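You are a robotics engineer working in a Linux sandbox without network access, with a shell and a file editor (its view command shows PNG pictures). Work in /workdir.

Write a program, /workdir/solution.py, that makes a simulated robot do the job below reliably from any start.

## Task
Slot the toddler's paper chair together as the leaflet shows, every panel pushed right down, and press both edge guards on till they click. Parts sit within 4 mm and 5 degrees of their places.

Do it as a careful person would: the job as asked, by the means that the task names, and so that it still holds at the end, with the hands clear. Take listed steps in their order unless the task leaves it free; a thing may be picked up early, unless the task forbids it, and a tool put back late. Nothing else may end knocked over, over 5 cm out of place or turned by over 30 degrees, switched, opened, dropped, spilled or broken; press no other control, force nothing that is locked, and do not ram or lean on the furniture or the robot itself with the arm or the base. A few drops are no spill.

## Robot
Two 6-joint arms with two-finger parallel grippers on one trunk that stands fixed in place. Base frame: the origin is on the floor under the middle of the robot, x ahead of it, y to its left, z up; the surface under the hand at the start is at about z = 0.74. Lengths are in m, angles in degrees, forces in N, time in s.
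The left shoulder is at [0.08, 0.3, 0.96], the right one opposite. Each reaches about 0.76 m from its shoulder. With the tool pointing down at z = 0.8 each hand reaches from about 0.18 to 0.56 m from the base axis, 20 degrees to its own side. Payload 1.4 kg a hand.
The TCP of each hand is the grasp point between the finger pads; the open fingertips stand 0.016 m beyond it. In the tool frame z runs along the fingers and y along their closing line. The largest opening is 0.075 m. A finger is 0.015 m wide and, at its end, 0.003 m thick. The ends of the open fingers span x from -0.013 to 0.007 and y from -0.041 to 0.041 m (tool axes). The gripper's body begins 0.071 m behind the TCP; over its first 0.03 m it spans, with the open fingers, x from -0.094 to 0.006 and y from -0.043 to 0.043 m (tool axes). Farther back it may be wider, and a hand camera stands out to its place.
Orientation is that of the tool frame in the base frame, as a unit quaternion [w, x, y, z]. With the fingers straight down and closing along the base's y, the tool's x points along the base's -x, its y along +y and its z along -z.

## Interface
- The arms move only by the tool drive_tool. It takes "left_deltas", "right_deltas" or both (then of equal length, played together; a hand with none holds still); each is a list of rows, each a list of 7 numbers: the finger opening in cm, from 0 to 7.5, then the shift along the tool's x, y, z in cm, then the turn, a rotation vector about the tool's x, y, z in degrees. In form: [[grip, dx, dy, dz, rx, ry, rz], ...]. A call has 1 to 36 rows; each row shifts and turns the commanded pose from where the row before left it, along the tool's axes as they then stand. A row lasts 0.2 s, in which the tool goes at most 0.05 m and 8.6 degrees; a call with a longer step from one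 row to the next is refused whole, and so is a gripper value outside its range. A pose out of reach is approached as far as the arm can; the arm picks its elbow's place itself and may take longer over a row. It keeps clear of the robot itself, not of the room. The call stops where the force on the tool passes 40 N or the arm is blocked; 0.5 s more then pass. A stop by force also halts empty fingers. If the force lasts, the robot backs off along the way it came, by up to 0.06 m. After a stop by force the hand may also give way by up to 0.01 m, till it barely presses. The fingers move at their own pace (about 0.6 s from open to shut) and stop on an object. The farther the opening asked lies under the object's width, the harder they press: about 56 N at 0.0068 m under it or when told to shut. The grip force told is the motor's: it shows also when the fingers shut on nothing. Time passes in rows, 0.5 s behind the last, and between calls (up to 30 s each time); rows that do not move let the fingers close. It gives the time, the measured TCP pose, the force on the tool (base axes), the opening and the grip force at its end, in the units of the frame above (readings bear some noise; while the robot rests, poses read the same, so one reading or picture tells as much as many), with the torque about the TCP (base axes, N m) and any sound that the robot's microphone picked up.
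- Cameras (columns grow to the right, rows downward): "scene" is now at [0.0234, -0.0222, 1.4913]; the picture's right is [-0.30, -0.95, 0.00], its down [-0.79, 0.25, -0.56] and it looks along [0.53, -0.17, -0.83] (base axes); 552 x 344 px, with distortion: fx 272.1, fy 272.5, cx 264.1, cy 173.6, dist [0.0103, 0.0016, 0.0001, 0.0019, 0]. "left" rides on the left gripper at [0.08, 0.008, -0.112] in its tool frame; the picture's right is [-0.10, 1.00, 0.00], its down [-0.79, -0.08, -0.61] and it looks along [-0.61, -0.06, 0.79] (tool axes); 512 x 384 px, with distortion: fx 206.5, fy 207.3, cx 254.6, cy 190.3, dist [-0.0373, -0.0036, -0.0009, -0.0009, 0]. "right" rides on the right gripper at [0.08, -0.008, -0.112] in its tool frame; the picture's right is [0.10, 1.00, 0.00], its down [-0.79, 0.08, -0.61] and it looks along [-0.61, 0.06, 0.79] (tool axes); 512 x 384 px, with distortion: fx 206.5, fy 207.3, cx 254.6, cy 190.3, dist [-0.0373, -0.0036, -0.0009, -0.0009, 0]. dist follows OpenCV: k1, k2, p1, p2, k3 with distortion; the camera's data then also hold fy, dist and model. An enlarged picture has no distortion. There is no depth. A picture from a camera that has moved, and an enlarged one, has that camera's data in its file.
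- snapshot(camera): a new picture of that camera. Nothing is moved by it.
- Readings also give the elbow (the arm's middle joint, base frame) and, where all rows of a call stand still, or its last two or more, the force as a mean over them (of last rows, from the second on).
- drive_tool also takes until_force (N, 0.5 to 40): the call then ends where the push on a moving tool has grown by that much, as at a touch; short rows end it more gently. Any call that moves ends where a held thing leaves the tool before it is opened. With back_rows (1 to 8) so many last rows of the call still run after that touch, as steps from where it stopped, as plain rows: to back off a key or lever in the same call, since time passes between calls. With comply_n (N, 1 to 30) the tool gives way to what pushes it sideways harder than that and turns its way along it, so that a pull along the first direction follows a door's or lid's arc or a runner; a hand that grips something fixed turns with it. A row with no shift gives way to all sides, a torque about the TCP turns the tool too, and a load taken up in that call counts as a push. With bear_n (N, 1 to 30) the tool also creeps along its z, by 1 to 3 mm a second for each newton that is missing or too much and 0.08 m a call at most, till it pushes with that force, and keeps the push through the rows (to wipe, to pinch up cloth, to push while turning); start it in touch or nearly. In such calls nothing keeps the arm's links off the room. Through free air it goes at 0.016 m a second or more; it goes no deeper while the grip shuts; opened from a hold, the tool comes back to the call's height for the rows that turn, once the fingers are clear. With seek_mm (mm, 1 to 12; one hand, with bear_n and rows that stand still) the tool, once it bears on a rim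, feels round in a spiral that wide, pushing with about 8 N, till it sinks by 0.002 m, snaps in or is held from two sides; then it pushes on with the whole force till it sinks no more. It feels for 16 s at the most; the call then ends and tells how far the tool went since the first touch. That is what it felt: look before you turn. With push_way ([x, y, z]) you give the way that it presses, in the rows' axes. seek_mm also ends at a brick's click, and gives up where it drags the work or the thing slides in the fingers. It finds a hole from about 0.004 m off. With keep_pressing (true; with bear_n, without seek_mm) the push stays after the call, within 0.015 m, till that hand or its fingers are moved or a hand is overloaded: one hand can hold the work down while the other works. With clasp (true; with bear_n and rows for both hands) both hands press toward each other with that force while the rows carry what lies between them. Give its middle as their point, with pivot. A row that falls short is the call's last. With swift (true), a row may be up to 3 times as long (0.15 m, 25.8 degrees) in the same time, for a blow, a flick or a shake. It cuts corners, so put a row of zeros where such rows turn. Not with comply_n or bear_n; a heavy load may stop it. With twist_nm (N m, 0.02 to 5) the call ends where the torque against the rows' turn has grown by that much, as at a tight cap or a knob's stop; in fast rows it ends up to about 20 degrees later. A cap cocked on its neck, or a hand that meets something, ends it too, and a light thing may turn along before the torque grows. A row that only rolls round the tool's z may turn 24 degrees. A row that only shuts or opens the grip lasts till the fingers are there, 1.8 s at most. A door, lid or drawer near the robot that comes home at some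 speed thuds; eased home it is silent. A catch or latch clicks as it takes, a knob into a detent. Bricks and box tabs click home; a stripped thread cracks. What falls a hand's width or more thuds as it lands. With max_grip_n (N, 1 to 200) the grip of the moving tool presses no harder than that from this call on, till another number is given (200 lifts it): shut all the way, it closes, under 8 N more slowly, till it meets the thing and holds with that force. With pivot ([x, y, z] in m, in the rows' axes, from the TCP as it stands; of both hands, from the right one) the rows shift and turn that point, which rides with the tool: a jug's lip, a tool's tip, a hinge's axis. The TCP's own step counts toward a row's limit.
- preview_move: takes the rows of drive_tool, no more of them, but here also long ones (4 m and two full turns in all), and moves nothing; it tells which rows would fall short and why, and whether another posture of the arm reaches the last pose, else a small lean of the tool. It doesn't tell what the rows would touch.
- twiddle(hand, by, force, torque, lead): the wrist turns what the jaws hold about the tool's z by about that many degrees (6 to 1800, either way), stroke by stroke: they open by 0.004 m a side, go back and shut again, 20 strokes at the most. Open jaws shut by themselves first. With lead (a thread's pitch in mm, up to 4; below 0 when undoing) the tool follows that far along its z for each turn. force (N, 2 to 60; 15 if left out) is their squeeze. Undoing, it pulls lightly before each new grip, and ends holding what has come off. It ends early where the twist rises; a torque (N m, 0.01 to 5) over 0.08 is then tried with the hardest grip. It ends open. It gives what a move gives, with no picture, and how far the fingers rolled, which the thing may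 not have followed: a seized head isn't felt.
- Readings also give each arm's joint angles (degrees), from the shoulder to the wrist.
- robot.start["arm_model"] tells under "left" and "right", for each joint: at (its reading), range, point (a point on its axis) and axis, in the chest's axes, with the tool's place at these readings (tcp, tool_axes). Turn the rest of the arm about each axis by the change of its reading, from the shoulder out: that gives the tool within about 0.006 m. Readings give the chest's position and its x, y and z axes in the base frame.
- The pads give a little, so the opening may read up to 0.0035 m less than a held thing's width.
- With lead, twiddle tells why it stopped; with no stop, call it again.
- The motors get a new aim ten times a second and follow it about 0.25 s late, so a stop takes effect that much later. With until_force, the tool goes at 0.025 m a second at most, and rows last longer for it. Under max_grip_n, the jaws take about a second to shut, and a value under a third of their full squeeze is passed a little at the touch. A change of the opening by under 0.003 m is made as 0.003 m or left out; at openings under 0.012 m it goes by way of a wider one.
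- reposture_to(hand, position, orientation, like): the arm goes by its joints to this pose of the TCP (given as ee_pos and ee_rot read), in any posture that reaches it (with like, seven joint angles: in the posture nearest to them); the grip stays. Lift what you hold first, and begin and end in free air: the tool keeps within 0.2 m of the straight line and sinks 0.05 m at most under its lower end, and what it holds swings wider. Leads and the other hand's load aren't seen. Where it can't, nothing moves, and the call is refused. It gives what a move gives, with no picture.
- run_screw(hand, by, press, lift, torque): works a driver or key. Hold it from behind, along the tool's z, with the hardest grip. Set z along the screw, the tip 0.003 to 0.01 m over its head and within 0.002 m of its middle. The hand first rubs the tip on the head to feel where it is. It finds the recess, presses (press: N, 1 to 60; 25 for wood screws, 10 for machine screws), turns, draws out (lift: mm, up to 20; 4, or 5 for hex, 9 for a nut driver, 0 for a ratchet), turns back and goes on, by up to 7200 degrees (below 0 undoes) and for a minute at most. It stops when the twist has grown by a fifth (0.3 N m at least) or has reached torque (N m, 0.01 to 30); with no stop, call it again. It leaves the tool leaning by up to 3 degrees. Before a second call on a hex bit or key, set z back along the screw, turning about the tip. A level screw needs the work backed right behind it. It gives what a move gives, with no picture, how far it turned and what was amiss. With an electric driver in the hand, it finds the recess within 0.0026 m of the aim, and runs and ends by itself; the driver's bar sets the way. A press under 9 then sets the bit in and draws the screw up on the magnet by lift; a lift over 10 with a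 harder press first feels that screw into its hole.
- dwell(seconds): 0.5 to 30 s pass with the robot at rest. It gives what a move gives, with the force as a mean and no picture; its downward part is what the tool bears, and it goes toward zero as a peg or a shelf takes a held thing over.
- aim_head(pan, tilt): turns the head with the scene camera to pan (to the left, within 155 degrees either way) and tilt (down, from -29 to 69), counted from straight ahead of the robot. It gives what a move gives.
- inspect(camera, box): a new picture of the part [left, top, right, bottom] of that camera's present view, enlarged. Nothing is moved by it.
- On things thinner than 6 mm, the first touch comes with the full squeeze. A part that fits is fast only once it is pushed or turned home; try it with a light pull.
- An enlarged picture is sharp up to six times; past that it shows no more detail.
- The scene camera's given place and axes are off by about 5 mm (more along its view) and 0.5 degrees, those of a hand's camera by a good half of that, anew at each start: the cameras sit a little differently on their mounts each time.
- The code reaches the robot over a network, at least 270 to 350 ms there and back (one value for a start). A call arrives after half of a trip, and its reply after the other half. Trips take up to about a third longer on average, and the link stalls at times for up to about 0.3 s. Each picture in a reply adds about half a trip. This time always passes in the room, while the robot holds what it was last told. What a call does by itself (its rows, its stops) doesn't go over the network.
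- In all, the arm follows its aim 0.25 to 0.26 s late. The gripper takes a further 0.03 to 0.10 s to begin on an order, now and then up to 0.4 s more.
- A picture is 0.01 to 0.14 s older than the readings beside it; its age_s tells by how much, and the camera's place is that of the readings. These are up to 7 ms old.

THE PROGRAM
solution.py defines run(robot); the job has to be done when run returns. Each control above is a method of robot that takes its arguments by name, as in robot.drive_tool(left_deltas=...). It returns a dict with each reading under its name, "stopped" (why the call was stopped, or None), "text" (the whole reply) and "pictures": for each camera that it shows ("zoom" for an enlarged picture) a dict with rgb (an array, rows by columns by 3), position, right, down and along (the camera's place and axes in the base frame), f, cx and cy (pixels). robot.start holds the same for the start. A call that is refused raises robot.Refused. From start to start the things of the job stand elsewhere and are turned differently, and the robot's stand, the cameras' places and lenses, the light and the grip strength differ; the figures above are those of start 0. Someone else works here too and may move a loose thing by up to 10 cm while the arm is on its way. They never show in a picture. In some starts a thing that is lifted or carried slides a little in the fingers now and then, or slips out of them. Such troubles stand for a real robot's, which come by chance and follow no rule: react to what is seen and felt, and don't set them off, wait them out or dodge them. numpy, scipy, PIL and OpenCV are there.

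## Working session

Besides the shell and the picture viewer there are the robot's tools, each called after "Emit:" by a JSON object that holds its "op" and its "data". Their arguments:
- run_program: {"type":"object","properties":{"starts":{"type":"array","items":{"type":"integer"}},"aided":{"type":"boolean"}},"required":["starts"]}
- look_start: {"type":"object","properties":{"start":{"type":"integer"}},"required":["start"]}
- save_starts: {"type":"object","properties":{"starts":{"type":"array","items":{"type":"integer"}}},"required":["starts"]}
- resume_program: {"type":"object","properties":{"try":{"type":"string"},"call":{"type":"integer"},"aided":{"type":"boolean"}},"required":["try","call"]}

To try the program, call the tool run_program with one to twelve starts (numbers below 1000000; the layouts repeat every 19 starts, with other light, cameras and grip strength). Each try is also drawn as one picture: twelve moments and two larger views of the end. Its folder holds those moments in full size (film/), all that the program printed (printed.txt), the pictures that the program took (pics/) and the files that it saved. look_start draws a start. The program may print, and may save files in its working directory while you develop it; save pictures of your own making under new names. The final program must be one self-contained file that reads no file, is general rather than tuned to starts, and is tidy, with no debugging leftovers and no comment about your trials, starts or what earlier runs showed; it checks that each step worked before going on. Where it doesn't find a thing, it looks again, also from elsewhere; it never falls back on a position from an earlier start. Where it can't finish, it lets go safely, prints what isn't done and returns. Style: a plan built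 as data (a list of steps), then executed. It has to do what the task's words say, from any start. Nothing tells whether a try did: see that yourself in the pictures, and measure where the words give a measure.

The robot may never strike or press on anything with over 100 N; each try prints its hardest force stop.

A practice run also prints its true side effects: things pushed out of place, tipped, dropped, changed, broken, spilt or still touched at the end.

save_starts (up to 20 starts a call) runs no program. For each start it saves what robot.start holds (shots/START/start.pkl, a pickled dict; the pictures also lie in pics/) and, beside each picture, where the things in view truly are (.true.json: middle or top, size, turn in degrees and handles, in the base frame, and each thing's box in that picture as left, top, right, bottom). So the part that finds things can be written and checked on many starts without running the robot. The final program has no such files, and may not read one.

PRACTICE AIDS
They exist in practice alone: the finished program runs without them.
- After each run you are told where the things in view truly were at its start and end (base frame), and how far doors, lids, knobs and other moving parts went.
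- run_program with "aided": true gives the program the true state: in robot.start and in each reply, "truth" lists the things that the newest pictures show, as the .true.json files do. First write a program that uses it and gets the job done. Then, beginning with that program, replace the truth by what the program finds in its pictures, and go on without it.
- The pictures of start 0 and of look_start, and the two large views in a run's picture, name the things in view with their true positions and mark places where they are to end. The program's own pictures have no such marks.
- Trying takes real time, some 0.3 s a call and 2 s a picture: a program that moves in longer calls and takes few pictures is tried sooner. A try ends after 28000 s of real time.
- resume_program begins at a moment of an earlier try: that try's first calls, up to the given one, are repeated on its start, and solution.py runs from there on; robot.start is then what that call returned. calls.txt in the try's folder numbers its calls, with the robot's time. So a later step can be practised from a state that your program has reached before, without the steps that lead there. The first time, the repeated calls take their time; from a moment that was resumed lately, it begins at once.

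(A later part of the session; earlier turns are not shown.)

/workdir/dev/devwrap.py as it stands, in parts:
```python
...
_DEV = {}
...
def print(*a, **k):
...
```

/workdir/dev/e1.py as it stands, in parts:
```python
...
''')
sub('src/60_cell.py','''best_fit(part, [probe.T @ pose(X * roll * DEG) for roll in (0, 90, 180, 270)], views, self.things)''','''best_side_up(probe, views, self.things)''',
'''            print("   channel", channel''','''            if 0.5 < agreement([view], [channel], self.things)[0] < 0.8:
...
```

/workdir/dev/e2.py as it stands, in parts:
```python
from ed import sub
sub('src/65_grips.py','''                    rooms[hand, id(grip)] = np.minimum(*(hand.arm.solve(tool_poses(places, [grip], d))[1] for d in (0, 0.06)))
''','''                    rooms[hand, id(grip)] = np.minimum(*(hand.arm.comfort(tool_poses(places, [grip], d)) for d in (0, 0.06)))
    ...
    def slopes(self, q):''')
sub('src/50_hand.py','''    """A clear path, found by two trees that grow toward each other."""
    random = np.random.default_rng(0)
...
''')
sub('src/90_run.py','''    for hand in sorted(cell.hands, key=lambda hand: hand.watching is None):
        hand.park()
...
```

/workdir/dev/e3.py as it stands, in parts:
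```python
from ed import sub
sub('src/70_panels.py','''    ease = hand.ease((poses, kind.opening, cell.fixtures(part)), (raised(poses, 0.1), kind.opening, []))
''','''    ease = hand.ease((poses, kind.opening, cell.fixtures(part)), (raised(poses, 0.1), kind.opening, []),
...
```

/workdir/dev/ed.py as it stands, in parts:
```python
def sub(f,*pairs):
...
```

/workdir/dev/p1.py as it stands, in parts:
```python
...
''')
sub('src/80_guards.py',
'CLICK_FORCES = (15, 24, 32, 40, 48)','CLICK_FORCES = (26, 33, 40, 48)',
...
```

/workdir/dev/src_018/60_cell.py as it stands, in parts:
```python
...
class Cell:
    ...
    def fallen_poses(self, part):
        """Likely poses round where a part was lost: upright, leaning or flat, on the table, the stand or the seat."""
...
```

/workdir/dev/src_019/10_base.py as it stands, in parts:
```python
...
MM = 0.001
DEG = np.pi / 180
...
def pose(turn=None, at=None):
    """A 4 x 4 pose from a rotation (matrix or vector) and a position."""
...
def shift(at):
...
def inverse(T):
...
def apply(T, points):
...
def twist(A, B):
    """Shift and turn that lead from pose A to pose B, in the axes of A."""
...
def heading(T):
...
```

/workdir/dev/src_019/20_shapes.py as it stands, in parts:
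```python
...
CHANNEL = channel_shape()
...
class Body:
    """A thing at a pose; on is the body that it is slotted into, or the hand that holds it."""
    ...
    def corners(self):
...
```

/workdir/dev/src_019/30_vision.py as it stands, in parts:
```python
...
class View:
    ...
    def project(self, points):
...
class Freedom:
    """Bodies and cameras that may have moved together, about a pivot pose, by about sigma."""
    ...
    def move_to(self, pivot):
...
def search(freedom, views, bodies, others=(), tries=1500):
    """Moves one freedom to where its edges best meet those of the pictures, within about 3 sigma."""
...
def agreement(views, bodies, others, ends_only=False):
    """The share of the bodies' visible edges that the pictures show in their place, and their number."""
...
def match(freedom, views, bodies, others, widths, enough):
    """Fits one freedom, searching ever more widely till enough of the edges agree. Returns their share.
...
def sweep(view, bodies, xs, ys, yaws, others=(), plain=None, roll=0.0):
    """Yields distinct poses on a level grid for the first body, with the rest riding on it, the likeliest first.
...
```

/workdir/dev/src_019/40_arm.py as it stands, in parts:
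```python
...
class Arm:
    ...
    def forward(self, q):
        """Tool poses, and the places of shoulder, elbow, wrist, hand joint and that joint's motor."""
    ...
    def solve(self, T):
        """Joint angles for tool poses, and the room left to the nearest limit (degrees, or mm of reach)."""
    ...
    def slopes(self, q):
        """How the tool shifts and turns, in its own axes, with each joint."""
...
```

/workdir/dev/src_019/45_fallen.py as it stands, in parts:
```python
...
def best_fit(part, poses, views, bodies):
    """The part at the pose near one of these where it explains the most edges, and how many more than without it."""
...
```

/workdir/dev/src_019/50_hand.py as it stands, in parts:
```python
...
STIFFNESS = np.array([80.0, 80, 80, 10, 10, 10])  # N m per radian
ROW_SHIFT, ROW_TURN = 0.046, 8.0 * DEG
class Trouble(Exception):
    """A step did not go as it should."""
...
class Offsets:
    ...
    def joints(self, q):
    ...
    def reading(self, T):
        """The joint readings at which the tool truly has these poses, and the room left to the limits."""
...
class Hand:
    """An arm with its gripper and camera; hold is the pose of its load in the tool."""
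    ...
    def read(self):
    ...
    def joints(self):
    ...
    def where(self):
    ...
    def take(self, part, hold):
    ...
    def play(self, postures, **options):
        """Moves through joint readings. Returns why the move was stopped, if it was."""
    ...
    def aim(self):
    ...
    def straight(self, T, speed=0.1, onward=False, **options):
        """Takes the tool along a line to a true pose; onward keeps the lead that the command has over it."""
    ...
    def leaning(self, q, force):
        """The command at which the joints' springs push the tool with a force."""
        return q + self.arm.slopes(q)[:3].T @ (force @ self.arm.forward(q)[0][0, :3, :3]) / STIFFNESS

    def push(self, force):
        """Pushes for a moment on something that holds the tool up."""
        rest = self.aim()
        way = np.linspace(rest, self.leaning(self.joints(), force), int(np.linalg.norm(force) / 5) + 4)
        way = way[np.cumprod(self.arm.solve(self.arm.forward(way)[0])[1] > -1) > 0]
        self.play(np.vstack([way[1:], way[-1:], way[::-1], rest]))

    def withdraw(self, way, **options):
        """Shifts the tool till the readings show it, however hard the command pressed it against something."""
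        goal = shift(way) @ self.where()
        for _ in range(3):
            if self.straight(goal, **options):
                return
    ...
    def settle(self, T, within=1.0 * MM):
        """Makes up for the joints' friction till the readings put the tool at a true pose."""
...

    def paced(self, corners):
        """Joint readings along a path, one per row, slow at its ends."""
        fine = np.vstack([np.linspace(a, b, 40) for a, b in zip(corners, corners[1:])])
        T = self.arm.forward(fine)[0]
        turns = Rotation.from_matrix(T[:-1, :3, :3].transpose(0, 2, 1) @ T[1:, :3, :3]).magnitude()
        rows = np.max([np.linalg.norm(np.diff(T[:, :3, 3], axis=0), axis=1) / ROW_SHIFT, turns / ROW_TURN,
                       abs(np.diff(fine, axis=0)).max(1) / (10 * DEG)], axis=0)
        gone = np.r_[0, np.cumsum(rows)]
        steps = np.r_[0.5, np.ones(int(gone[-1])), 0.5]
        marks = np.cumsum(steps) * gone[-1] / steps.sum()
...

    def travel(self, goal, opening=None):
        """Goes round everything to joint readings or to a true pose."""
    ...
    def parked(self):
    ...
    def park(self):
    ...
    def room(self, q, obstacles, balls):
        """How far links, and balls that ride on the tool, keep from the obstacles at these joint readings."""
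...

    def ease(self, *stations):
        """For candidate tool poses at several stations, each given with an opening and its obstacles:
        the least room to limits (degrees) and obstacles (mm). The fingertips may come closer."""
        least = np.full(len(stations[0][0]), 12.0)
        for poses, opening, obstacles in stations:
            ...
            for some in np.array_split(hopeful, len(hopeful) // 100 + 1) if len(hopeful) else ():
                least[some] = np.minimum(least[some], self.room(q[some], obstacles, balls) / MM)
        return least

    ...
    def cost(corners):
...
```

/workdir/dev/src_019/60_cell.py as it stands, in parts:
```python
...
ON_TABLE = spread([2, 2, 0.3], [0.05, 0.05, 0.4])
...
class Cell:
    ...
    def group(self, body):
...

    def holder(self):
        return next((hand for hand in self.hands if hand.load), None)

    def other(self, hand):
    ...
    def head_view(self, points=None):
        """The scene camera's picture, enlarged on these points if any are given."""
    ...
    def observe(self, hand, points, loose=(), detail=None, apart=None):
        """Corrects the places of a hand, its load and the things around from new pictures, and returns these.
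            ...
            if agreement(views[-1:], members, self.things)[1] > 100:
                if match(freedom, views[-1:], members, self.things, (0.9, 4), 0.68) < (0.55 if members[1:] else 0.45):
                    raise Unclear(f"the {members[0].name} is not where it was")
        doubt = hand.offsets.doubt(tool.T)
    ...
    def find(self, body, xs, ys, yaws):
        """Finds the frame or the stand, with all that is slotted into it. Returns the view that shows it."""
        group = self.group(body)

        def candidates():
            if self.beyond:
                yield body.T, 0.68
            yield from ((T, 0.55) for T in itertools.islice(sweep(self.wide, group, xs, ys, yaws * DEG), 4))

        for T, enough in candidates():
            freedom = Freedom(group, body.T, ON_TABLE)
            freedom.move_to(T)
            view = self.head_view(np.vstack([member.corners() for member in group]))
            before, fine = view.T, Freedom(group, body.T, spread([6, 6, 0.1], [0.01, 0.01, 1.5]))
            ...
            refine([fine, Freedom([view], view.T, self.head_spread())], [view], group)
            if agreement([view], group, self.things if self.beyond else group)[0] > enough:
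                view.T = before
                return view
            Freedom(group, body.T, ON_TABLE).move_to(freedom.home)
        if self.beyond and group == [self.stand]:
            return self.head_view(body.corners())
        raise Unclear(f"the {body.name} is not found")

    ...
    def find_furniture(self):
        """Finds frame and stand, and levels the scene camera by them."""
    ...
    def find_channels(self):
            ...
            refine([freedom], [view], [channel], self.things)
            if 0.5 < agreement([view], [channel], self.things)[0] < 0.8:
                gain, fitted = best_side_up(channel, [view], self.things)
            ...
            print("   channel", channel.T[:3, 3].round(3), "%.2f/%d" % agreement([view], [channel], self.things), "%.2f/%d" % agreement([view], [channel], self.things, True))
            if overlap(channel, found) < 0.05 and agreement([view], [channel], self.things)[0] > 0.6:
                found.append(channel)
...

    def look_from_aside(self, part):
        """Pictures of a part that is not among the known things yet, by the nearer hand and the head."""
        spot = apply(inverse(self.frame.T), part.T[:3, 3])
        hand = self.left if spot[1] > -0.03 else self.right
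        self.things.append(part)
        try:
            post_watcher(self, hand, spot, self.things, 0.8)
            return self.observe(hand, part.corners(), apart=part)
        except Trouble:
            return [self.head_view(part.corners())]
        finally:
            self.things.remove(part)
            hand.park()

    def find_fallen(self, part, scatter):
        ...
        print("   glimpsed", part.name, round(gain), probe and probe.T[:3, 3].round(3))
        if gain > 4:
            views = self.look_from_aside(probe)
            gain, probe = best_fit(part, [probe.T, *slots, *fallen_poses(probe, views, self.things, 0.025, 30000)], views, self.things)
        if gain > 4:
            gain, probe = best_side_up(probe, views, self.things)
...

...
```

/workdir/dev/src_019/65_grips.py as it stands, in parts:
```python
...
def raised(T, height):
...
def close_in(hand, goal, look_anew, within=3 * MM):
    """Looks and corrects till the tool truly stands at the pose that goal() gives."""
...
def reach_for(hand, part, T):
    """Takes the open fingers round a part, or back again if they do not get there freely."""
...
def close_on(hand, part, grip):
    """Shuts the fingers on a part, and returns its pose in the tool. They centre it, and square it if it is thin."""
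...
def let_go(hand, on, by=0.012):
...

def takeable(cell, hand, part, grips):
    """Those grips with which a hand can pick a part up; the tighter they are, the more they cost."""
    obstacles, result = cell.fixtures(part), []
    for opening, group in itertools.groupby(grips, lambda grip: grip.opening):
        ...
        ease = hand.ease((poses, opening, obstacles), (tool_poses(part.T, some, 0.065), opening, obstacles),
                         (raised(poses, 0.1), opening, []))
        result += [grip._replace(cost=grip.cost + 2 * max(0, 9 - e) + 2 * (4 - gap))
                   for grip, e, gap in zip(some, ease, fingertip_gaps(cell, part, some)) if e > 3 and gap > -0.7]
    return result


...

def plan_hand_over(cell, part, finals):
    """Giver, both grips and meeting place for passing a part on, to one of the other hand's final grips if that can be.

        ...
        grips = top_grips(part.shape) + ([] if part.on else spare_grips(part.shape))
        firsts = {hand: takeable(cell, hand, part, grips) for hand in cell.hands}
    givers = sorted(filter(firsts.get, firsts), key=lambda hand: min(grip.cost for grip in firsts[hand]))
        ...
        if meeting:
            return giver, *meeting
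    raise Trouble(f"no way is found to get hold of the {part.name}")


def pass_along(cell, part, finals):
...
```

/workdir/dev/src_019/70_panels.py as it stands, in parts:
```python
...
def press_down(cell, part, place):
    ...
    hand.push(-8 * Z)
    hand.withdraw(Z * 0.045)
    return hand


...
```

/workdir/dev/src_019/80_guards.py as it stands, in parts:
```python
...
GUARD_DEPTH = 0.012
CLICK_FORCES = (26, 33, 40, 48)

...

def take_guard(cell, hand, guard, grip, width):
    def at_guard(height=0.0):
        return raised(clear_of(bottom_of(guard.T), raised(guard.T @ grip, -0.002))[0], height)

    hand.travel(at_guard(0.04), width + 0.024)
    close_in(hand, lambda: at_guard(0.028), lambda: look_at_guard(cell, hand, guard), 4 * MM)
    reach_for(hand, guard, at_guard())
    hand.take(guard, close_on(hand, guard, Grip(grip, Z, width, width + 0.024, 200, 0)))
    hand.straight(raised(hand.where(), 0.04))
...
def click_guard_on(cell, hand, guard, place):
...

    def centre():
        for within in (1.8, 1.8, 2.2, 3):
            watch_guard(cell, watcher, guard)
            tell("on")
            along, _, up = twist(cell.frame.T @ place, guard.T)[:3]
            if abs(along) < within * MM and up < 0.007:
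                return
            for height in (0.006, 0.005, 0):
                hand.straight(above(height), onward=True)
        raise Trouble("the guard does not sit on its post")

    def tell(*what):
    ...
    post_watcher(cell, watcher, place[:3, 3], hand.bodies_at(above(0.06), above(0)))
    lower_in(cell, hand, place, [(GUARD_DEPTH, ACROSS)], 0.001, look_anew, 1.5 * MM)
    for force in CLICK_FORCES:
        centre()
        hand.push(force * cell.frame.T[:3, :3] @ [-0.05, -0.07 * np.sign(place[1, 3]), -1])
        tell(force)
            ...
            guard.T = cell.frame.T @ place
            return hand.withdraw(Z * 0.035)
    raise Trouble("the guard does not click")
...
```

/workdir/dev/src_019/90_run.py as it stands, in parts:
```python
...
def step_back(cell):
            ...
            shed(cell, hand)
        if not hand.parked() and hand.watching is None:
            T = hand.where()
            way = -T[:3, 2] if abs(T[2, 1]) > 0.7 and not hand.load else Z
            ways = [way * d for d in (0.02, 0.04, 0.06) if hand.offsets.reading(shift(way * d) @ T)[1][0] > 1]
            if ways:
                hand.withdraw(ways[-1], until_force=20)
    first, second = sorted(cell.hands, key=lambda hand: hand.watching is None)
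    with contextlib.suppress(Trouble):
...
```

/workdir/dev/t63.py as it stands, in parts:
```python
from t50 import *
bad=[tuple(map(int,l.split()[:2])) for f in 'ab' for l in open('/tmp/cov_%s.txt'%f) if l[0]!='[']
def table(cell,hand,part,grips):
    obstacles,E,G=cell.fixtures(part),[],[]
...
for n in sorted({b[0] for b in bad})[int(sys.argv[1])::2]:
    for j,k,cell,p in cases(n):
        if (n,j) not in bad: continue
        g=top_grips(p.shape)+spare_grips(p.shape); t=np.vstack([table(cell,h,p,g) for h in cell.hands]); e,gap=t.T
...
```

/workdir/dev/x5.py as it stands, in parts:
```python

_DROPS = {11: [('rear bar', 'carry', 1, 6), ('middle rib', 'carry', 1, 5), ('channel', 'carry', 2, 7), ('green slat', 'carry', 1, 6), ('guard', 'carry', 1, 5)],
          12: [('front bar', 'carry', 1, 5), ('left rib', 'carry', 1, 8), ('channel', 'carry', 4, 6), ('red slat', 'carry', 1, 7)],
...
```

View /workdir/pics/m.png

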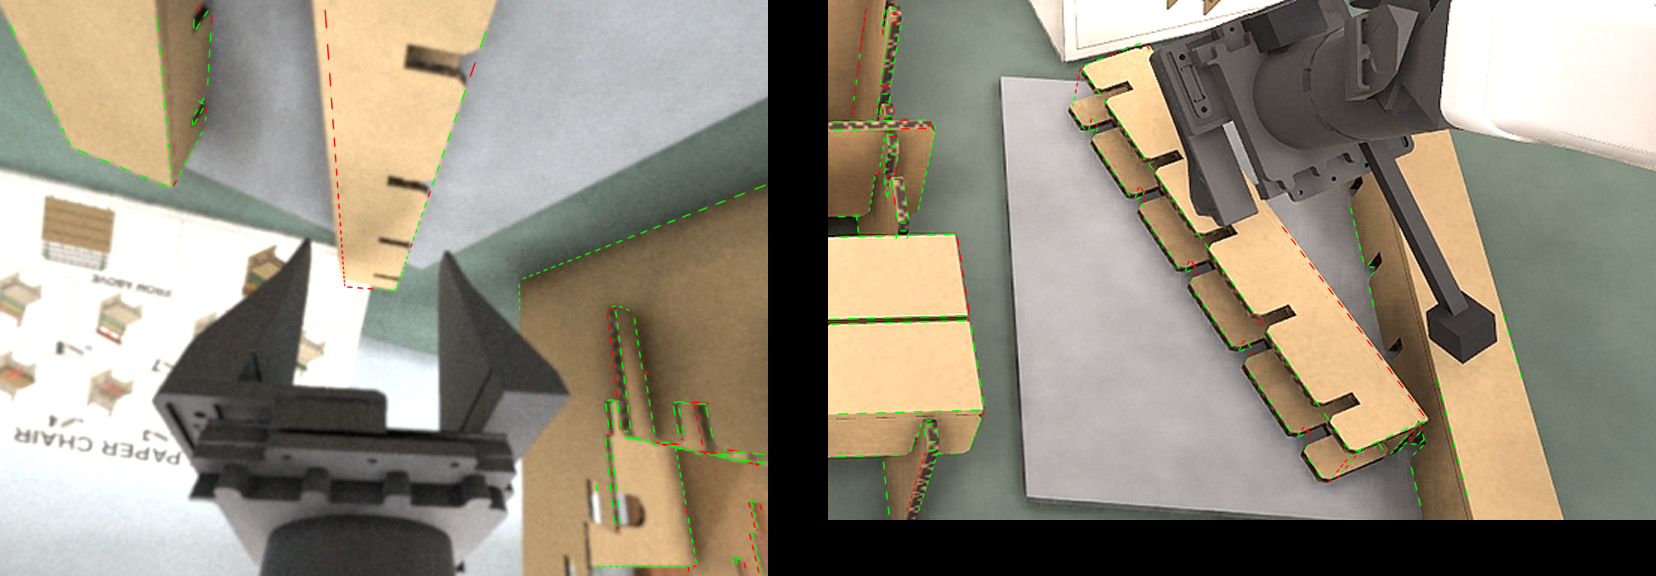

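```bash
cd /workdir/dev; cat t52.py | head -50; cat t55.py | head -40; cat ed.py; cat t6.py; cat x3.py
```

```text
"""real pictures of fallen parts"""
from t34 import *
@functools.cache
def picmap(run):
    files=sorted((f for f in os.listdir('/workdir/runs/%s/pics'%run) if f.endswith('.png') and not f.startswith('000')),key=lambda f:int(f.split('_')[0]))
    calls=[n for n,name,*_ in logs(run) if name in('snapshot','inspect')]
    return {n:(int(f.split('_')[0]),f[:-4].split('_')[1]) for n,f in zip(calls,files)},len(files),len(calls)
def rv(run,n,cell):
    k,kind=picmap(run)[0][n]; return pv(run,k,cell,kind)
REAL=[('018_start97',423,427,'green slat'),('018_start97',445,456,'green slat'),('018_start97',452,456,'green slat'),('018_start97',478,483,'green slat'),('018_start99',65,69,'rear bar'),('018_start99',103,107,'rear bar'),('018_start99',136,140,'rear bar'),('018_start99',262,266,'rear bar'),('018_start99',513,530,'yellow slat'),('018_start99',649,None,'rear bar'),
 ('018_start101',123,273,'right rib'),('018_start101',162,273,'right rib'),('018_start101',504,532,'right rib'),('018_start103',70,74,'front bar'),('018_start103',462,466,'red slat')]
if __name__=='__main__':
    ims=[]
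    for r,n in (('018_start97',452),('018_start97',478),('018_start99',65),('018_start99',262),('018_start101',123),('018_start103',462)):
        m=picmap(r); print(m[1:],m[0][n]); ims.append(cv2.imread('/workdir/runs/%s/pics/%03d_%s.png'%(r,*m[0][n])))
    mont(ims,2)
from t53 import *
for i in map(int,sys.argv[1:]) if sys.argv[1:] else range(len(REAL)):
    cell,part,view,t=real(i); t0=time.time(); g,p=best_fit(part,fallen_poses(part,[view],cell.things,.07),[view],cell.things)
    if p is None: print(i,'none'); continue
    g2,p2=best_fit(part,fallen_poses(part,[view],cell.things+[p],.07),[view],cell.things+[p])
    print(i,REAL[i][::3],'gain',round(g),'%.2f/%d'%agreement([view],[p],cell.things),'d',((p.T[:3,3]-t['centre'])*1e3).round(),'tilt',round(t['tilt']),round(np.degrees(np.arccos(abs(p.T[2,2])))),'false gain',round(g2),'%.1fs'%(time.time()-t0),flush=True)
def sub(f,*pairs):
    f='/workdir/dev/'+f; s=open(f).read()
    for a,b in zip(pairs[::2],pairs[1::2]):
        assert a in s,(f,a); s=s.replace(a,b)
    open(f,'w').write(s)
from sim import *
dv.find_guards=lambda c:c.waiting("guard"); dv._check=lambda *a:None; dv._rel=lambda c:None
n=int(sys.argv[1]); dv._cell=lambda r:new(n); dv._layout=lambda r:n%19; dv.PLAN[-1]=dv.PLAN[-1]._replace(do=lambda *a:None)
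exec(open(sys.argv[2]).read(),dv.__dict__); dv.run(None)


def run(robot):
    cell=_cell(robot)
    try:
        if not _CK and not cell.beyond: cell.open_view()
        for k in range(getattr(cell,'next',0),len(PLAN)):
            print('   ####',k,PLAN[k].part)
            if not carry_out(cell,PLAN[k]):
                give_up(cell,PLAN[k:]); break
            cell.next=k+1; _check(cell,str(k))
        else: print('done')
    except Exception: print(_tb.format_exc()[-500:])
    _rel(cell)
```

```bash
cd /workdir/dev; cat > t64.py <<'EOF'
from t52 import *
import re
for d in sorted(glob.glob('/workdir/runs/01[6-9]_*'))[int(sys.argv[1])::2]:
    run=d.split('/')[-1]
    if not os.path.exists(d+'/ck_0.pkl'): continue
    n0=int(re.search(r'checkpoint 0 call (\d+)',open(d+'/notes.txt').read()).group(1)); cell=loads(open(d+'/ck_0.pkl','rb').read()); o=[]
    for n in sorted(k for k in picmap(run)[0] if k<=n0)[-4:]:
        v=rv(run,n,cell); ch=min((b for b in cell.things if b.shape is CHANNEL),key=lambda b:np.linalg.norm(v.project(b.T[:3,3])-v.size/2))
        oth=[b for b in cell.things if b.shape is not CHANNEL]
        g=[best_fit(ch,[ch.T@pose(X*r*DEG)],[v],oth) for r in (0,90,180,270)]
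        o.append('%.2f '%agreement([v],[ch],oth)[0]+'/'.join('%d%s'%(x,'' if p is None or not r or p.T[2,2]<.8 else 'u') for r,(x,p) in enumerate(g)))
    print(run,' | '.join(o),flush=True)
EOF
(python3 t64.py 0 > /tmp/a.txt 2>&1 &  python3 t64.py 1 > /tmp/b.txt 2>&1; wait); cat /tmp/a.txt /tmp/b.txt
```

```text
016_start54 0.94 54/0/0/6 | 0.93 52/0/0/0 | 0.93 51/-26/0/-2 | 0.94 36/-14/0/0
017_start81 0.83 56/0/0/-10 | 0.95 55/0/0/7 | 0.91 51/0/0/0 | 0.94 35/0/0/0
017_start89 0.93 52/0/0/0 | 0.91 50/-17/0/0 | 0.93 52/-15/0/0 | 0.86 39/-4/0/-6
018_start101 0.82 36/0/0/-5 | 0.95 56/0/0/-7 | 0.79 32/0/0/0 | 0.84 26/-17/0/0
018_start97 0.95 58/-10/0/0 | 0.96 59/0/0/-9 | 0.96 57/0/0/-6 | 0.95 51/-23/0/4
019_start30 0.94 55/-22/0/-1 | 0.78 29/0/0/-10 | 0.91 50/0/0/0 | 0.94 55/0/0/0
019_start36 0.96 57/0/0/1 | 0.96 56/14/0/-1 | 0.92 54/0/0/-11 | 0.95 57/0/0/0
016_start57 0.96 57/0/0/-5 | 0.81 30/0/0/4 | 0.96 58/0/0/-11 | 0.76 26/0/0/0
016_start66 0.93 54/0/0/-8 | 0.79 33/0/0/6 | 0.90 47/0/0/0 | 0.72 18/0/0/0
017_start86 0.98 59/0/0/-12 | 0.82 31/0/0/-4 | 0.95 55/0/0/-2 | 0.74 22/0/0/0
017_start91 0.96 59/0/0/-12 | 0.82 36/-25/0/4 | 0.77 29/0/0/-12 | 0.68 14/0/0/0
018_start103 0.94 54/0/0/11 | 0.94 52/9/0/-9 | 0.96 56/0/0/-9 | 0.96 59/0/0/-3
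018_start99 0.91 48/14/0/-5 | 0.94 54/0/0/-3 | 0.87 44/0/0/0 | 0.82 40/-6/0/4
019_start31 0.96 57/0/0/-7 | 0.79 52/0/0/2 | 0.82 37/0/0/0 | 0.73 22/0/0/0
019_start37 0.89 46/0/0/0 | 0.94 54/11/0/-11 | 0.91 53/-21/0/-8 | 0.91 51/0/0/0
```

```bash
cd /workdir/dev; cat > e20.py <<'EOF'
from ed import sub
sub('src/50_hand.py',
'''        return q + self.arm.slopes(q)[:3].T @ (force @ self.arm.forward(q)[0][0, :3, :3]) / STIFFNESS
''','''        true = q + self.offsets.joints(q)[0]
        return q + self.arm.slopes(true)[:3].T @ (force @ self.arm.forward(true)[0][0, :3, :3]) / STIFFNESS
''',
'''        rest = self.aim()
        way = np.linspace(rest, self.leaning(self.joints(), force), int(np.linalg.norm(force) / 5) + 4)
        way = way[np.cumprod(self.arm.solve(self.arm.forward(way)[0])[1] > -1) > 0]
        self.play(np.vstack([way[1:], way[-1:], way[::-1], rest]))

    def withdraw(self, way, **options):
        """Shifts the tool till the readings show it, however hard the command pressed it against something."""
        goal = shift(way) @ self.where()
        for _ in range(3):
''','''        way = np.linspace(self.aim(), self.leaning(self.joints(), force), 30)
        way = way[np.cumprod(self.arm.solve(self.arm.forward(way)[0])[1] > -1) > 0]
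        way = np.linspace(way[0], way[-1], max(4, int(self.row_marks(way)[-1]) + 2))
        self.play(np.vstack([way[1:], way[::-1], way[0]]))

    def rise(self, height, **options):
        """Withdraws upward, slanting toward the chair's front as far as the arm's reach demands."""
        ways = [share * height * (Z - slant * self.cell.frame.T[:3, 0]) for share in (1, 0.6, 0.3) for slant in (0, 0.5, 1.2)]
        rooms = self.offsets.reading(np.array([shift(way) @ self.where() for way in ways]))[1]
        self.withdraw(ways[rooms.clip(None, 1).argmax()], **options)

    def withdraw(self, way, **options):
        """Shifts the tool till the readings show it, however hard the command pressed it against something."""
        goal = shift(way) @ self.where()
        for _ in range(3):
''',
'''    def paced(self, corners):
        """Joint readings along a path, one per row, slow at its ends."""
        fine = np.vstack([np.linspace(a, b, 40) for a, b in zip(corners, corners[1:])])
        T = self.arm.forward(fine)[0]
        turns = Rotation.from_matrix(T[:-1, :3, :3].transpose(0, 2, 1) @ T[1:, :3, :3]).magnitude()
        rows = np.max([np.linalg.norm(np.diff(T[:, :3, 3], axis=0), axis=1) / ROW_SHIFT, turns / ROW_TURN,
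                       abs(np.diff(fine, axis=0)).max(1) / (10 * DEG)], axis=0)
        gone = np.r_[0, np.cumsum(rows)]
''','''    def row_marks(self, postures):
        """How many rows it takes to each of these closely spaced joint readings."""
        T = self.arm.forward(postures)[0]
        turns = Rotation.from_matrix(T[:-1, :3, :3].transpose(0, 2, 1) @ T[1:, :3, :3]).magnitude()
        rows = np.max([np.linalg.norm(np.diff(T[:, :3, 3], axis=0), axis=1) / ROW_SHIFT, turns / ROW_TURN,
                       abs(np.diff(postures, axis=0)).max(1) / (10 * DEG)], axis=0)
        return np.r_[0, np.cumsum(rows)]

    def paced(self, corners):
        """Joint readings along a path, one per row, slow at its ends."""
        fine = np.vstack([np.linspace(a, b, 40) for a, b in zip(corners, corners[1:])])
        gone = self.row_marks(fine)
''',
'''    def ease(self, *stations):
        """For candidate tool poses at several stations, each given with an opening and its obstacles:
        the least room to limits (degrees) and obstacles (mm). The fingertips may come closer."""
''','''    def ease(self, *stations, slack=0):
        """For candidate tool poses at several stations, each given with an opening and its obstacles:
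        the least room to limits (degrees) and obstacles (mm, plus slack). The fingertips may come closer."""
''',
'self.room(q[some], obstacles, balls) / MM)','self.room(q[some], obstacles, balls) / MM + slack)')
sub('src/70_panels.py','hand.withdraw(Z * 0.045)','hand.rise(0.045)')
sub('src/90_run.py',
'''        if not hand.parked() and hand.watching is None:
            T = hand.where()
            way = -T[:3, 2] if abs(T[2, 1]) > 0.7 and not hand.load else Z
            ways = [way * d for d in (0.02, 0.04, 0.06) if hand.offsets.reading(shift(way * d) @ T)[1][0] > 1]
            if ways:
                hand.withdraw(ways[-1], until_force=20)
''','''        if not hand.parked() and hand.watching is None:
            with contextlib.suppress(Trouble):
                if abs(hand.where()[2, 1]) > 0.7 and not hand.load:
                    hand.withdraw(-0.05 * hand.where()[:3, 2], until_force=20)
                else:
                    hand.rise(0.06, until_force=20)
''')
sub('src/65_grips.py',
'''def takeable(cell, hand, part, grips):
    """Those grips with which a hand can pick a part up; the tighter they are, the more they cost."""
''','''def takeable(cell, hand, part, grips, slack):
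    """Those grips with which a hand can pick a part up, with some slack (mm) to brush past things. Tight ones cost more."""
''',
'(raised(poses, 0.1), opening, []))\n        result','(raised(poses, 0.1), opening, []), slack=slack)\n        result',
'if e > 3 and gap > -0.7]','if e > 3 - slack / 2 and gap > -0.7 - slack / 3]',
'''def plan_hand_over(cell, part, finals):''','''def plan_hand_over(cell, part, finals, slack=0):''',
'takeable(cell, hand, part, grips) for','takeable(cell, hand, part, grips, slack) for',
'''            return giver, *meeting
''','''            return giver, *meeting
    if not slack and not part.on:
        return plan_hand_over(cell, part, finals, 4)
''')
sub('src/60_cell.py',
'''                if match(freedom, views[-1:], members, self.things, (0.9, 4), 0.68) < (0.55 if members[1:] else 0.45):
''','''                share = match(freedom, views[-1:], members, self.things, (0.9, 4), 0.68)
                if share < (0.55 if members[1:] else 0.45) + 0.12 * (np.linalg.norm(freedom.gone[:2]) > 0.012):
''',
'''        group = self.group(body)

        def candidates():
            if self.beyond:
                yield body.T, 0.68
            yield from ((T, 0.55) for T in itertools.islice(sweep(self.wide, group, xs, ys, yaws * DEG), 4))

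        for T, enough in candidates():
            freedom = Freedom(group, body.T, ON_TABLE)
            freedom.move_to(T)
''','''        group, home, fits = self.group(body), body.T, []
        swept = itertools.islice(sweep(self.wide, group, xs, ys, heading(home) + yaws * DEG), 4)
        for T in itertools.chain([home] if self.beyond else [], swept):
            self.put(body, T)
''',
'''            if agreement([view], group, self.things if self.beyond else group)[0] > enough:
                view.T = before
                return view
            Freedom(group, body.T, ON_TABLE).move_to(freedom.home)
        if self.beyond and group == [self.stand]:
''','''            fits.append((agreement([view], group, self.things if self.beyond else group)[0], body.T, view))
            print("   found", body.name, round(fits[-1][0], 2))
            view.T = before
            self.put(body, home)
            if fits[-1][0] > 0.73:
                break
        share, T, view = max(fits, key=lambda fit: fit[0], default=(0, None, None))
        if share > 0.55:
            self.put(body, T)
            return view
        if self.beyond and group == [self.stand]:
''',
'''    def holder(self):''','''    def put(self, body, T):
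        """Notes a new pose for a body and all that is slotted into it."""
        Freedom(self.group(body), body.T, ON_TABLE).move_to(T)

    def holder(self):''',
'''            if 0.5 < agreement([view], [channel], self.things)[0] < 0.8:''','''            if 0.5 < agreement([view], [channel], self.things)[0] < 0.9:''',
'''agreement([view], [channel], self.things)[0] > 0.6:''','''agreement([view], [channel], self.things)[0] > (0.68 if self.lost else 0.6):''',
'''        """Pictures of a part that is not among the known things yet, by the nearer hand and the head."""
        spot = apply(inverse(self.frame.T), part.T[:3, 3])
        hand = self.left if spot[1] > -0.03 else self.right
        self.things.append(part)
        try:
            post_watcher(self, hand, spot, self.things, 0.8)
            return self.observe(hand, part.corners(), apart=part)
        except Trouble:
            return [self.head_view(part.corners())]
        finally:
            self.things.remove(part)
            hand.park()
''','''        """Pictures of a part that is not among the known things yet, by the head and the nearer empty hand."""
        spot, views = apply(inverse(self.frame.T), part.T[:3, 3]), None
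        hand = self.other(self.holder()) if self.holder() else self.left if spot[1] > -0.03 else self.right
        self.things.append(part)
        with contextlib.suppress(Trouble):
            post_watcher(self, hand, spot, self.things, 0.8)
            views = self.observe(hand, part.corners(), apart=part)
        with contextlib.suppress(Trouble):
            hand.park()
        self.things.remove(part)
        if not views:
            self.find_furniture()
        return views or [self.head_view(part.corners())]
''',
'''        if gain > 4:
            views = self.look_from_aside(probe)
            gain, probe = best_fit(part, [probe.T, *slots, *fallen_poses(probe, views, self.things, 0.025, 30000)], views, self.things)
''','''        if gain > 4 or scatter > 0.1:
            if gain <= 4:
                probe = Body(part.name, part.shape, pose(Z * heading(part.T), [*part.T[:2, 3], 0.8]), part.colour)
            views = self.look_from_aside(probe)
            poses = fallen_poses(probe, views, self.things, 0.025 if gain > 4 else 0.07, 30000)
            gain, probe = best_fit(part, [probe.T, *slots, *poses], views, self.things)
''')
sub('src/80_guards.py',
'CLICK_FORCES = (26, 33, 40, 48)','CLICK_FORCES = (27, 33, 36, 38)',
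'''def take_guard(cell, hand, guard, grip, width):
    def at_guard(height=0.0):
        return raised(clear_of(bottom_of(guard.T), raised(guard.T @ grip, -0.002))[0], height)

    hand.travel(at_guard(0.04), width + 0.024)
    close_in(hand, lambda: at_guard(0.028), lambda: look_at_guard(cell, hand, guard), 4 * MM)
    reach_for(hand, guard, at_guard())
''','''def at_guard(guard, grip, height=0.0):
    return raised(clear_of(bottom_of(guard.T), raised(guard.T @ grip, -0.002))[0], height)


def take_guard(cell, hand, guard, grip, width):
    hand.travel(at_guard(guard, grip, 0.04), width + 0.024)
    close_in(hand, lambda: at_guard(guard, grip, 0.028), lambda: look_at_guard(cell, hand, guard), 4 * MM)
    reach_for(hand, guard, at_guard(guard, grip))
''',
'''    def centre():
        for within in (1.8, 1.8, 2.2, 3):
            watch_guard(cell, watcher, guard)
            tell("on")
            along, _, up = twist(cell.frame.T @ place, guard.T)[:3]
            if abs(along) < within * MM and up < 0.007:
                return
            for height in (0.006, 0.005, 0):
                hand.straight(above(height), onward=True)
        raise Trouble("the guard does not sit on its post")
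''','''    def set_on():
        lower_in(cell, hand, place, [(GUARD_DEPTH, ACROSS)], 0.001, look_anew, 1.5 * MM)

    def centre():
        for within in (1.8, 1.8, 2.2, 3):
            watch_guard(cell, watcher, guard)
            tell("on")
            along, _, up = twist(cell.frame.T @ place, guard.T)[:3]
            if abs(along) < within * MM and up < 0.007:
                return
            if abs(along) > 0.005:
                hand.rise(0.03)
                set_on()
            else:
                for height in (0.006, 0.005, 0):
                    hand.straight(above(height), onward=True)
        raise Trouble("the guard does not sit on its post")

    def level():
        """Lets the guard settle on its post between loosened fingers, and takes it again."""
        along = twist(cell.frame.T @ place, guard.T)[0]
        let_go(hand, None, 0.008)
        guard.T = cell.frame.T @ place @ shift([along, 0, 0.002])
        hand.settle(at_guard(guard, hand.last_grip.T), 2 * MM)
        hand.take(guard, close_on(hand, guard, hand.last_grip))
''',
'''    lower_in(cell, hand, place, [(GUARD_DEPTH, ACROSS)], 0.001, look_anew, 1.5 * MM)
    for force in CLICK_FORCES:
        centre()
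''','''    set_on()
    for force in CLICK_FORCES:
        centre()
        if force > CLICK_FORCES[0]:
            level()
            centre()
''',
'return hand.withdraw(Z * 0.035)','return hand.rise(0.035)')
EOF
python3 e20.py; grep -n "takeable(" *.py | head; cat sim.py | head -70
```

```text
e1.py:75:        firsts = {hand: takeable(cell, hand, part, grips) for hand in cell.hands}
e20.py:77:'''def takeable(cell, hand, part, grips):
e20.py:79:''','''def takeable(cell, hand, part, grips, slack):
e20.py:85:'takeable(cell, hand, part, grips) for','takeable(cell, hand, part, grips, slack) for',
t34.py:18:    fs=sorted(takeable(cell,cell.left,p,top_grips(SLAT)+spare_grips(SLAT)),key=lambda g:g.cost)
t37.py:20:    firsts=takeable(cell,hand,p,grips)
t38.py:10:        firsts=takeable(cell,cell.left,p,top_grips(SLAT)); pairs=grip_pairs(firsts,second)
t50.py:16:            g=top_grips(p.shape)+spare_grips(p.shape); c=[len(takeable(cell,h,p,g)) for h in cell.hands]; nm=p.name.split()[-1]
t58.py:29:        if not p.on: print([len(takeable(cell,h,p,top_grips(p.shape)+spare_grips(p.shape))) for h in cell.hands])
"""kinematic mock, no vision"""
from dv import *
import dv
class Mock:
    class Refused(Exception): pass
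    def __init__(s,n):
        s.start=pickle.load(open(f'/workdir/shots/{n}/start.pkl','rb')); s.n=n
        s.truth=json.load(open(f'/workdir/shots/{n}/pics/000_scene.true.json'))['things']
        s.r=dict(s.start,text='',stopped=None); s.clock=0; s.told=dict(left=1,right=1); s.calls=0; s.width=lambda h:0
        s.T={h:pose(Rotation.from_quat([*s.r[h+'_ee_rot'][1:],s.r[h+'_ee_rot'][0]]).as_matrix(),s.r[h+'_ee_pos']) for h in('left','right')}
    def drive_tool(s,left_deltas=(),right_deltas=(),**k):
        s.r=dict(s.r); s.clock+=.85+.2*max(len(left_deltas),len(right_deltas)); s.calls+=1
        for h,rows in(('left',left_deltas),('right',right_deltas)):
            assert len(rows)<=36
            for r in rows:
                assert np.linalg.norm(r[1:4])<=5 and np.linalg.norm(r[4:])<=8.6 and 0<=r[0]<=7.5,r
                if 'until_force' in k: s.clock+=max(0,np.linalg.norm(r[1:4])/2.5-.2)
                s.T[h]=s.T[h]@pose(np.radians(r[4:]),np.array(r[1:4])/100); s.r[h+'_opening']=r[0]/100 or (s.width(h) if s.told[h] else s.r[h+'_opening']); s.told[h]=r[0]
            q=Rotation.from_matrix(s.T[h][:3,:3]).as_quat(); s.r[h+'_ee_pos']=s.T[h][:3,3].copy(); s.r[h+'_ee_rot']=[q[3],*q[:3]]
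        return s.r
    def __getattr__(s,n): return lambda **k:s.r
def survey(c):
    if c.beyond: return
    c.wide=Body("v",None,shift([.03,0,1.49]))
    g=lambda n:[t for t in c.robot.truth if n in t['name']]
    c.frame.T=tpose(g('frame')[0],90,.74); b=dict(min(g('bar'),key=lambda t:t['centre'][1])); b['yaw']=(b['yaw']+90)%180-90
    M=tpose(b,0,.74)@shift([0,.119,0])@inverse(c.stand.T)
    for m in c.group(c.stand): m.T=M@m.T
    for t in g('channel'):
        t=dict(t); t['yaw']=(t['yaw']+90)%180-90; c.things.append(Body('channel',CHANNEL,tpose(t)@pose(X*t['tilt']*DEG*(-1 if t['centre'][1]>c.frame.T[1,3]-.3 else 1))))
    for t in g('guard'): c.things.append(Body('guard',GUARD,tpose(t,90)@pose(X*t['tilt']*DEG*np.random.default_rng(int(t['yaw'])+200).choice([-1,1])),'green'))
    c.beyond=c.unknown_ground()
def observe(c,hand,*a,**k):
    c.robot.clock+=1.5
    hand.offsets.learn(hand.joints(),hand.read(),spread(1,.2)); return []
def patch():
    Cell.wide=None
    Cell.survey=survey; Cell.observe=observe; dv.agreement=lambda *a,**k:(1,100); dv.match=lambda *a:1; dv.find_guards=lambda c:c.waiting("guard")
def new(n):
    patch(); m=Mock(n); c=Cell(m)
    def width(h):
        T=m.T[h]; o=[b for b in c.things if b.shape not in(FRAME,STAND)]
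        b=min(o,key=lambda b:clearance(T[None,None,:3,3],np.zeros(1),[b])[0]); y=abs(inverse(b.T)[:3,:3]@T[:3,1])
        return getattr(c,h).last_grip.width-.001
    m.width=width; c.open_view(); c.survey(); return c
def prefill(cell,slats=0):
    chans=sorted([b for b in cell.things if b.shape is CHANNEL],key=lambda b:-b.T[1,3])
    plan=[(cell.named(n),in_chair(x,0,109,90)) for n,x in(('rear bar',BAR_X[1]),('front bar',BAR_X[0]))]
    plan+=[(cell.named(n),in_chair(-33.5,y,119)) for n,y in zip(('right rib','middle rib','left rib'),RIB_Y)]
    plan+=[(b,in_chair(x,0,133.5,90)) for b,x in zip(chans,CHANNEL_X[::-1])]
    plan+=[(cell.named(n+' slat'),in_chair(x,0,f+10,-90)) for n,x,f in zip(('green','yellow','red'),SLAT_X,SLAT_FOOT)][:slats]
    for p,T in plan: p.T=cell.frame.T@T; p.on=cell.frame
def why(hand,T,opening,obs):
    q,room=hand.offsets.reading(T); P,j=hand.offsets.true(q); balls=hand_balls(opening); balls[balls[:,2]>-.03,3]-=.008
    links,radii=hand.arm.link_balls(j); rid=carried(P,balls)
    own=np.linalg.norm(rid[:,::3,None]-links[:,None,:7],axis=3)-balls[::3,3,None]-radii[:7]
    o=[(b.name,k,round(c*1e3)) for b in obs for k,c in (('h',clearance(rid,balls[:,3],[b])[0]),('l',clearance(links,radii,[b])[0])) if c<.015]
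    print('q',(q[0]/DEG).round(),'room',room.round(),'own',round(own.min()*1e3+10),np.unravel_index(own.argmin(),own.shape)[1:],o)
Cell.measure=lambda c,hand,*a:(observe(c,hand),1)[1]
_push=Hand.push
Hand.push=lambda h,f:(_push(h,f),setattr(h.cell,'heard','snap'))
Cell.named=lambda c,n:next(b for b in c.things if b.name==n)
Cell.head_view=lambda *a:None
```

```bash
cd /workdir/dev; python3 - <<'EOF'
s=open('x5.py').read()
a=s.index('_DROPS = '); b=s.index('_play0,')
s=s[:a]+'''_DROPS = {9: [('channel', 'carry', 1, 8), ('yellow slat', 'carry', 1, 5)],
          10: [('rear bar', 'carry', 1, 4), ('channel', 'carry', 2, 6)],
          15: [('left rib', 'carry', 1, 4), ('red slat', 'carry', 1, 4), ('guard', 'carry', 1, 6)],
          16: [('channel', 'carry', 1, 10), ('green slat', 'right', 1, 5)]}
_OFF = {10: 'green slat', 16: 'yellow slat'}
_release0, _push0, _pushes = release_slat, Hand.push, []
def release_slat(cell, slat, place):
    if _OFF.get(_DEV.get('layout')) == slat.name:
        del _OFF[_DEV['layout']]; print('   TEST OFFSET'); place = place @ shift(X * 0.006)
    _release0(cell, slat, place)
def _push(h, force):
    if h.load:
        _pushes.append(h.load)
        if _pushes.count(h.load) == 1 and (len(_pushes) == 1 or _DEV['layout'] in (9, 15)): print('   TEST WEAK'); force = force * 0.3
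    _push0(h, force)
Hand.push = _push
'''+s[b:]
open('x6.py','w').write(s)
s=open('sim.py').read()
s=s.replace("Hand.push=lambda h,f:(_push(h,f),setattr(h.cell,'heard','snap'))","Hand.push=lambda h,f:(_push(h,f),setattr(h.cell,'heard','snap' if np.linalg.norm(f)>20 else ''))")
open('sim.py','w').write(s)
EOF
sed -i 's/takeable(cell,h,p,g))/takeable(cell,h,p,g,0))/' t50.py; sed -i 's/spare_grips(p.shape))) for h/spare_grips(p.shape),0)) for h/' t58.py
sed 's/^_DROPS = .*/_DROPS = {} and {/; ' x6.py > /tmp/x6m.py; head -3 /tmp/x6m.py
(python3 t6.py 9 /tmp/x6m.py > /tmp/a.txt 2>&1 & python3 t6.py 16 /tmp/x6m.py > /tmp/b.txt 2>&1; wait); grep -v "lowered\|watch\|meeting\|grip" /tmp/a.txt | tail -32 | cut -c1-160; tail -5 /tmp/b.txt | cut -c1-200; cat t57.py
```

```text
_DROPS = {} and {
   #### 10 green slat
   over notches [ 0. -0. 19. -0. -0. -0.]
   drawn [-15.9  -1.4  -4. ] 5
   seated 1 [0. 0. 0. 0. 0. 0.]
   #### 11 yellow slat
   over notches [ 0. -0. 19. -0.  0. -0.]
   drawn [-15.9  -1.4  -4. ] 5
   seated 1 [0. 0. 0. 0. 0. 0.]
   #### 12 red slat
   over notches [ 0.  0. 19. -0. -0. -0.]
   drawn [-15.9  -1.4  -4. ] 5
   seated 1 [0. 0. 0. 0. 0. 0.]
   #### 13 guard
   move left 0.036 [-0.   -0.94 -0.34] [-0.115 -0.03   0.168] 100 [0. 0. 1.]
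   move right 0.013 [ 0.77  0.   -0.64] [ 0.131 -0.12   0.34 ] 0 [0. 0. 1.]
   press on [-0.  0.  1. -0.  0.  0.] [-0.2, 0.0, 0.7] 
   TEST WEAK
   press 27 [ 0. -0.  1. -0. -0. -0.] [-0.2, 0.0, 0.7] 
   press on [ 0. -0.  1. -0. -0. -0.] [-0.2, 0.0, 0.7] 
   press on [-0.  0.  2. -0. -0. -0.] [-0.2, 0.0, 0.7] 
   press 33 [-0.  0.  2. -0. -0. -0.] [-0.2, 0.0, 0.7] snap
   #### 14 guard
   move left 0.013 [ 0.  0. -1.] [-0.115  0.09   0.168] 20 [0. 0. 1.]
   move left 0.013 [ 0.87  0.   -0.5 ] [0.132 0.12  0.34 ] 0 [0. 0. 1.]
   press on [ 0.  0.  1.  0. -0.  0.] [-0.4, 1.2, -0.1] 
   TEST WEAK
   press 27 [ 0.  0.  1.  0. -0.  0.] [-0.4, 1.2, -0.1] 
   press on [ 0.  0.  1.  0. -0.  0.] [-0.4, 1.2, -0.1] 
   press on [ 0.  0.  2.  0. -0.  0.] [-0.4, 1.2, -0.1] 
   press 33 [-0.  0.  2.  0. -0.  0.] [-0.4, 1.2, -0.1] snap
   #### 15 whole chair
done
   lowered 1 [ 0.  0.  1.  0.  0. -0.]
   press on [ 0.  0.  1.  0.  0. -0.] [-0.1, 0.1, 1.0] 
   press 27 [ 0. -0.  1.  0.  0. -0.] [-0.1, 0.1, 1.0] snap
   #### 15 whole chair
done
"""end-to-end mock of recovery on landing poses: t57.py every layouts..."""
from t50 import *
import copy
tot=collections.Counter()
for n in map(int,sys.argv[2:]):
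    for j,k,_c,p0 in cases(n,every=int(sys.argv[1])):
        i=_c.things.index(p0)
        cell=framed(n); upto(cell,k); p=cell.things[i]; p.T=p0.T; p.on=None
        if p.shape is CHANNEL: cell.things=[b for b in cell.things if b is p or b.shape is not CHANNEL or b.on or b.T[1,3]<p.T[1,3]-1 ]
        for h in cell.hands: h.offsets.learn(h.joints(),h.read(),spread(1,.2))
        f=io.StringIO(); t=time.time(); c0=cell.robot.clock; d=descr(cell,p)
        try:
            with contextlib.redirect_stdout(f): PLAN[k].do(cell,PLAN[k].part,PLAN[k].place)
            res='ok'
        except (Trouble,ValueError) as e: res=str(e)
        L=f.getvalue().split('\n'); how=' '.join(l.split()[0][0]+l.split()[1][0]+(l.split()[2] if 'meet' in l else '') for l in L if l.startswith(('   meeting','   grip')))
        tot[res.replace(p.name,'X')]+=1
        print(n,j,p.name,d,'|',how,'|',res,'cpu %d sim %d'%(time.time()-t,cell.robot.clock-c0),flush=True)
print(dict(tot))
```

```bash
cd /workdir/dev; python3 - <<'EOF'
s=open('t57.py').read()
s=s.replace("for n in map(int,sys.argv[2:]):","bad=[tuple(map(int,l.split()[:2])) for f in 'ab' for l in open('/tmp/cov_%s.txt'%f) if l[0]!='[']\nfor n in sorted({b[0] for b in bad})[int(sys.argv[1])::2]:").replace("cases(n,every=int(sys.argv[1])):","cases(n):\n        if (n,j) not in bad: continue")
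open('t65.py','w').write(s)
EOF
(timeout 560 python3 -u t65.py 0 > /tmp/a.txt 2>&1 & timeout 560 python3 -u t65.py 1 > /tmp/b.txt 2>&1; wait); cat /tmp/a.txt /tmp/b.txt | cut -c1-170
```

```text
0 1 rear bar table low level lean [0.39 0.08 0.78] p0 r70 | ml45 ml45 | ok cpu 12 sim 58
0 6 rear bar stand low level lean [0.48 0.08 0.78] p-4 r68 | ml0 ml0 | ok cpu 11 sim 61
0 8 rear bar stand low level lean [0.51 0.08 0.78] p-8 r68 | ml0 ml0 | ok cpu 9 sim 60
0 9 rear bar table low level flat [0.86 0.22 0.74] p0 r89 |  | no way is found to get hold of the rear bar cpu 1 sim 0
0 25 channel table low level down [ 0.33 -0.27  0.77] p0 r-180 | mr90 mr90 | ok cpu 13 sim 62
0 27 channel table low level up [ 0.32 -0.27  0.77] p0 r0 | mr0 mr0 | ok cpu 7 sim 54
2 18 left rib table low level flat [0.32 0.12 0.74] p0 r90 | ml45 ml45 | ok cpu 17 sim 58
2 23 channel table low level down [ 0.7  -0.22  0.77] p0 r-177 |  | no way is found to get hold of the channel cpu 1 sim 0
5 32 red slat table low level flat [0.32 0.23 0.74] p0 r89 |  | no way is found to get hold of the red slat cpu 5 sim 0
5 34 red slat table low level flat [0.34 0.22 0.74] p0 r90 |  | no way is found to get hold of the red slat cpu 5 sim 0
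7 34 yellow slat table low level flat [0.17 0.31 0.74] p0 r89 | ml0 ml0 | ok cpu 8 sim 59
7 37 yellow slat table low level up [0.39 0.09 0.77] p0 r10 |  | no way is found to get hold of the yellow slat cpu 9 sim 0
9 22 channel table low level flat [ 0.58 -0.27  0.76] p0 r-90 | mr0 mr0 | ok cpu 12 sim 58
9 31 green slat stand low level flat [0.52 0.32 0.77] p0 r-90 | ml0 ml0 | ok cpu 7 sim 57
12 0 rear bar table low level lean [0.38 0.18 0.76] p0 r113 | mr45 mr45 | ok cpu 10 sim 62
12 3 rear bar stand low level lean [0.33 0.2  0.76] p2 r107 | ml45 ml45 | ok cpu 8 sim 59
12 5 rear bar table low level flat [0.32 0.2  0.76] p5 r-79 | ml-90 ml-90 mr0 | ok cpu 15 sim 82
12 7 rear bar table low level lean [0.34 0.18 0.76] p2 r104 | ml45 ml45 | ok cpu 10 sim 59
12 26 channel table low level up [ 0.3  -0.16  0.77] p0 r0 | ml45 ml45 | ok cpu 7 sim 59
{'ok': 14, 'no way is found to get hold of the X': 5}
1 6 front bar table low level flat [0.18 0.09 0.74] p0 r89 | ml0 ml0 | ok cpu 4 sim 61
3 8 front bar stand low level flat [0.28 0.32 0.76] p2 r101 | ml45 ml45 | ok cpu 6 sim 56
3 19 right rib frame low level flat [0.35 0.07 0.74] p0 r-89 |  | no way is found to get hold of the right rib cpu 9 sim 0
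3 31 green slat stand low level lean [0.37 0.51 0.78] p0 r-56 | ml0 ml0 | ok cpu 9 sim 59
6 0 rear bar table low level lean [0.45 0.18 0.76] p0 r107 | ml45 ml45 | ok cpu 9 sim 60
6 1 rear bar table low level lean [0.45 0.18 0.76] p0 r107 | ml45 ml45 | ok cpu 10 sim 60
6 37 green slat table low level flat [0.21 0.18 0.75] p-2 r-90 | ml-45 ml-45 | ok cpu 12 sim 58
8 5 rear bar stand low level lean [0.3  0.23 0.76] p2 r106 | ml45 ml45 | ok cpu 7 sim 58
8 9 rear bar table low level lean [0.34 0.21 0.76] p0 r-71 | ml-45 ml-45 | ok cpu 11 sim 62
8 35 red slat table low level flat [0.45 0.2  0.74] p0 r90 | ml45 ml45 | the left arm finds no clear way cpu 26 sim 17
10 36 yellow slat stand low level lean [0.25 0.17 0.77] p0 r-132 | ml-45 ml-45 mr-45 ml0 | ok cpu 22 sim 104
13 36 yellow slat table low level flat [0.4  0.24 0.74] p0 r-89 |  | no way is found to get hold of the yellow slat cpu 5 sim 0
{'ok': 9, 'no way is found to get hold of the X': 2, 'the left arm finds no clear way': 1}
```

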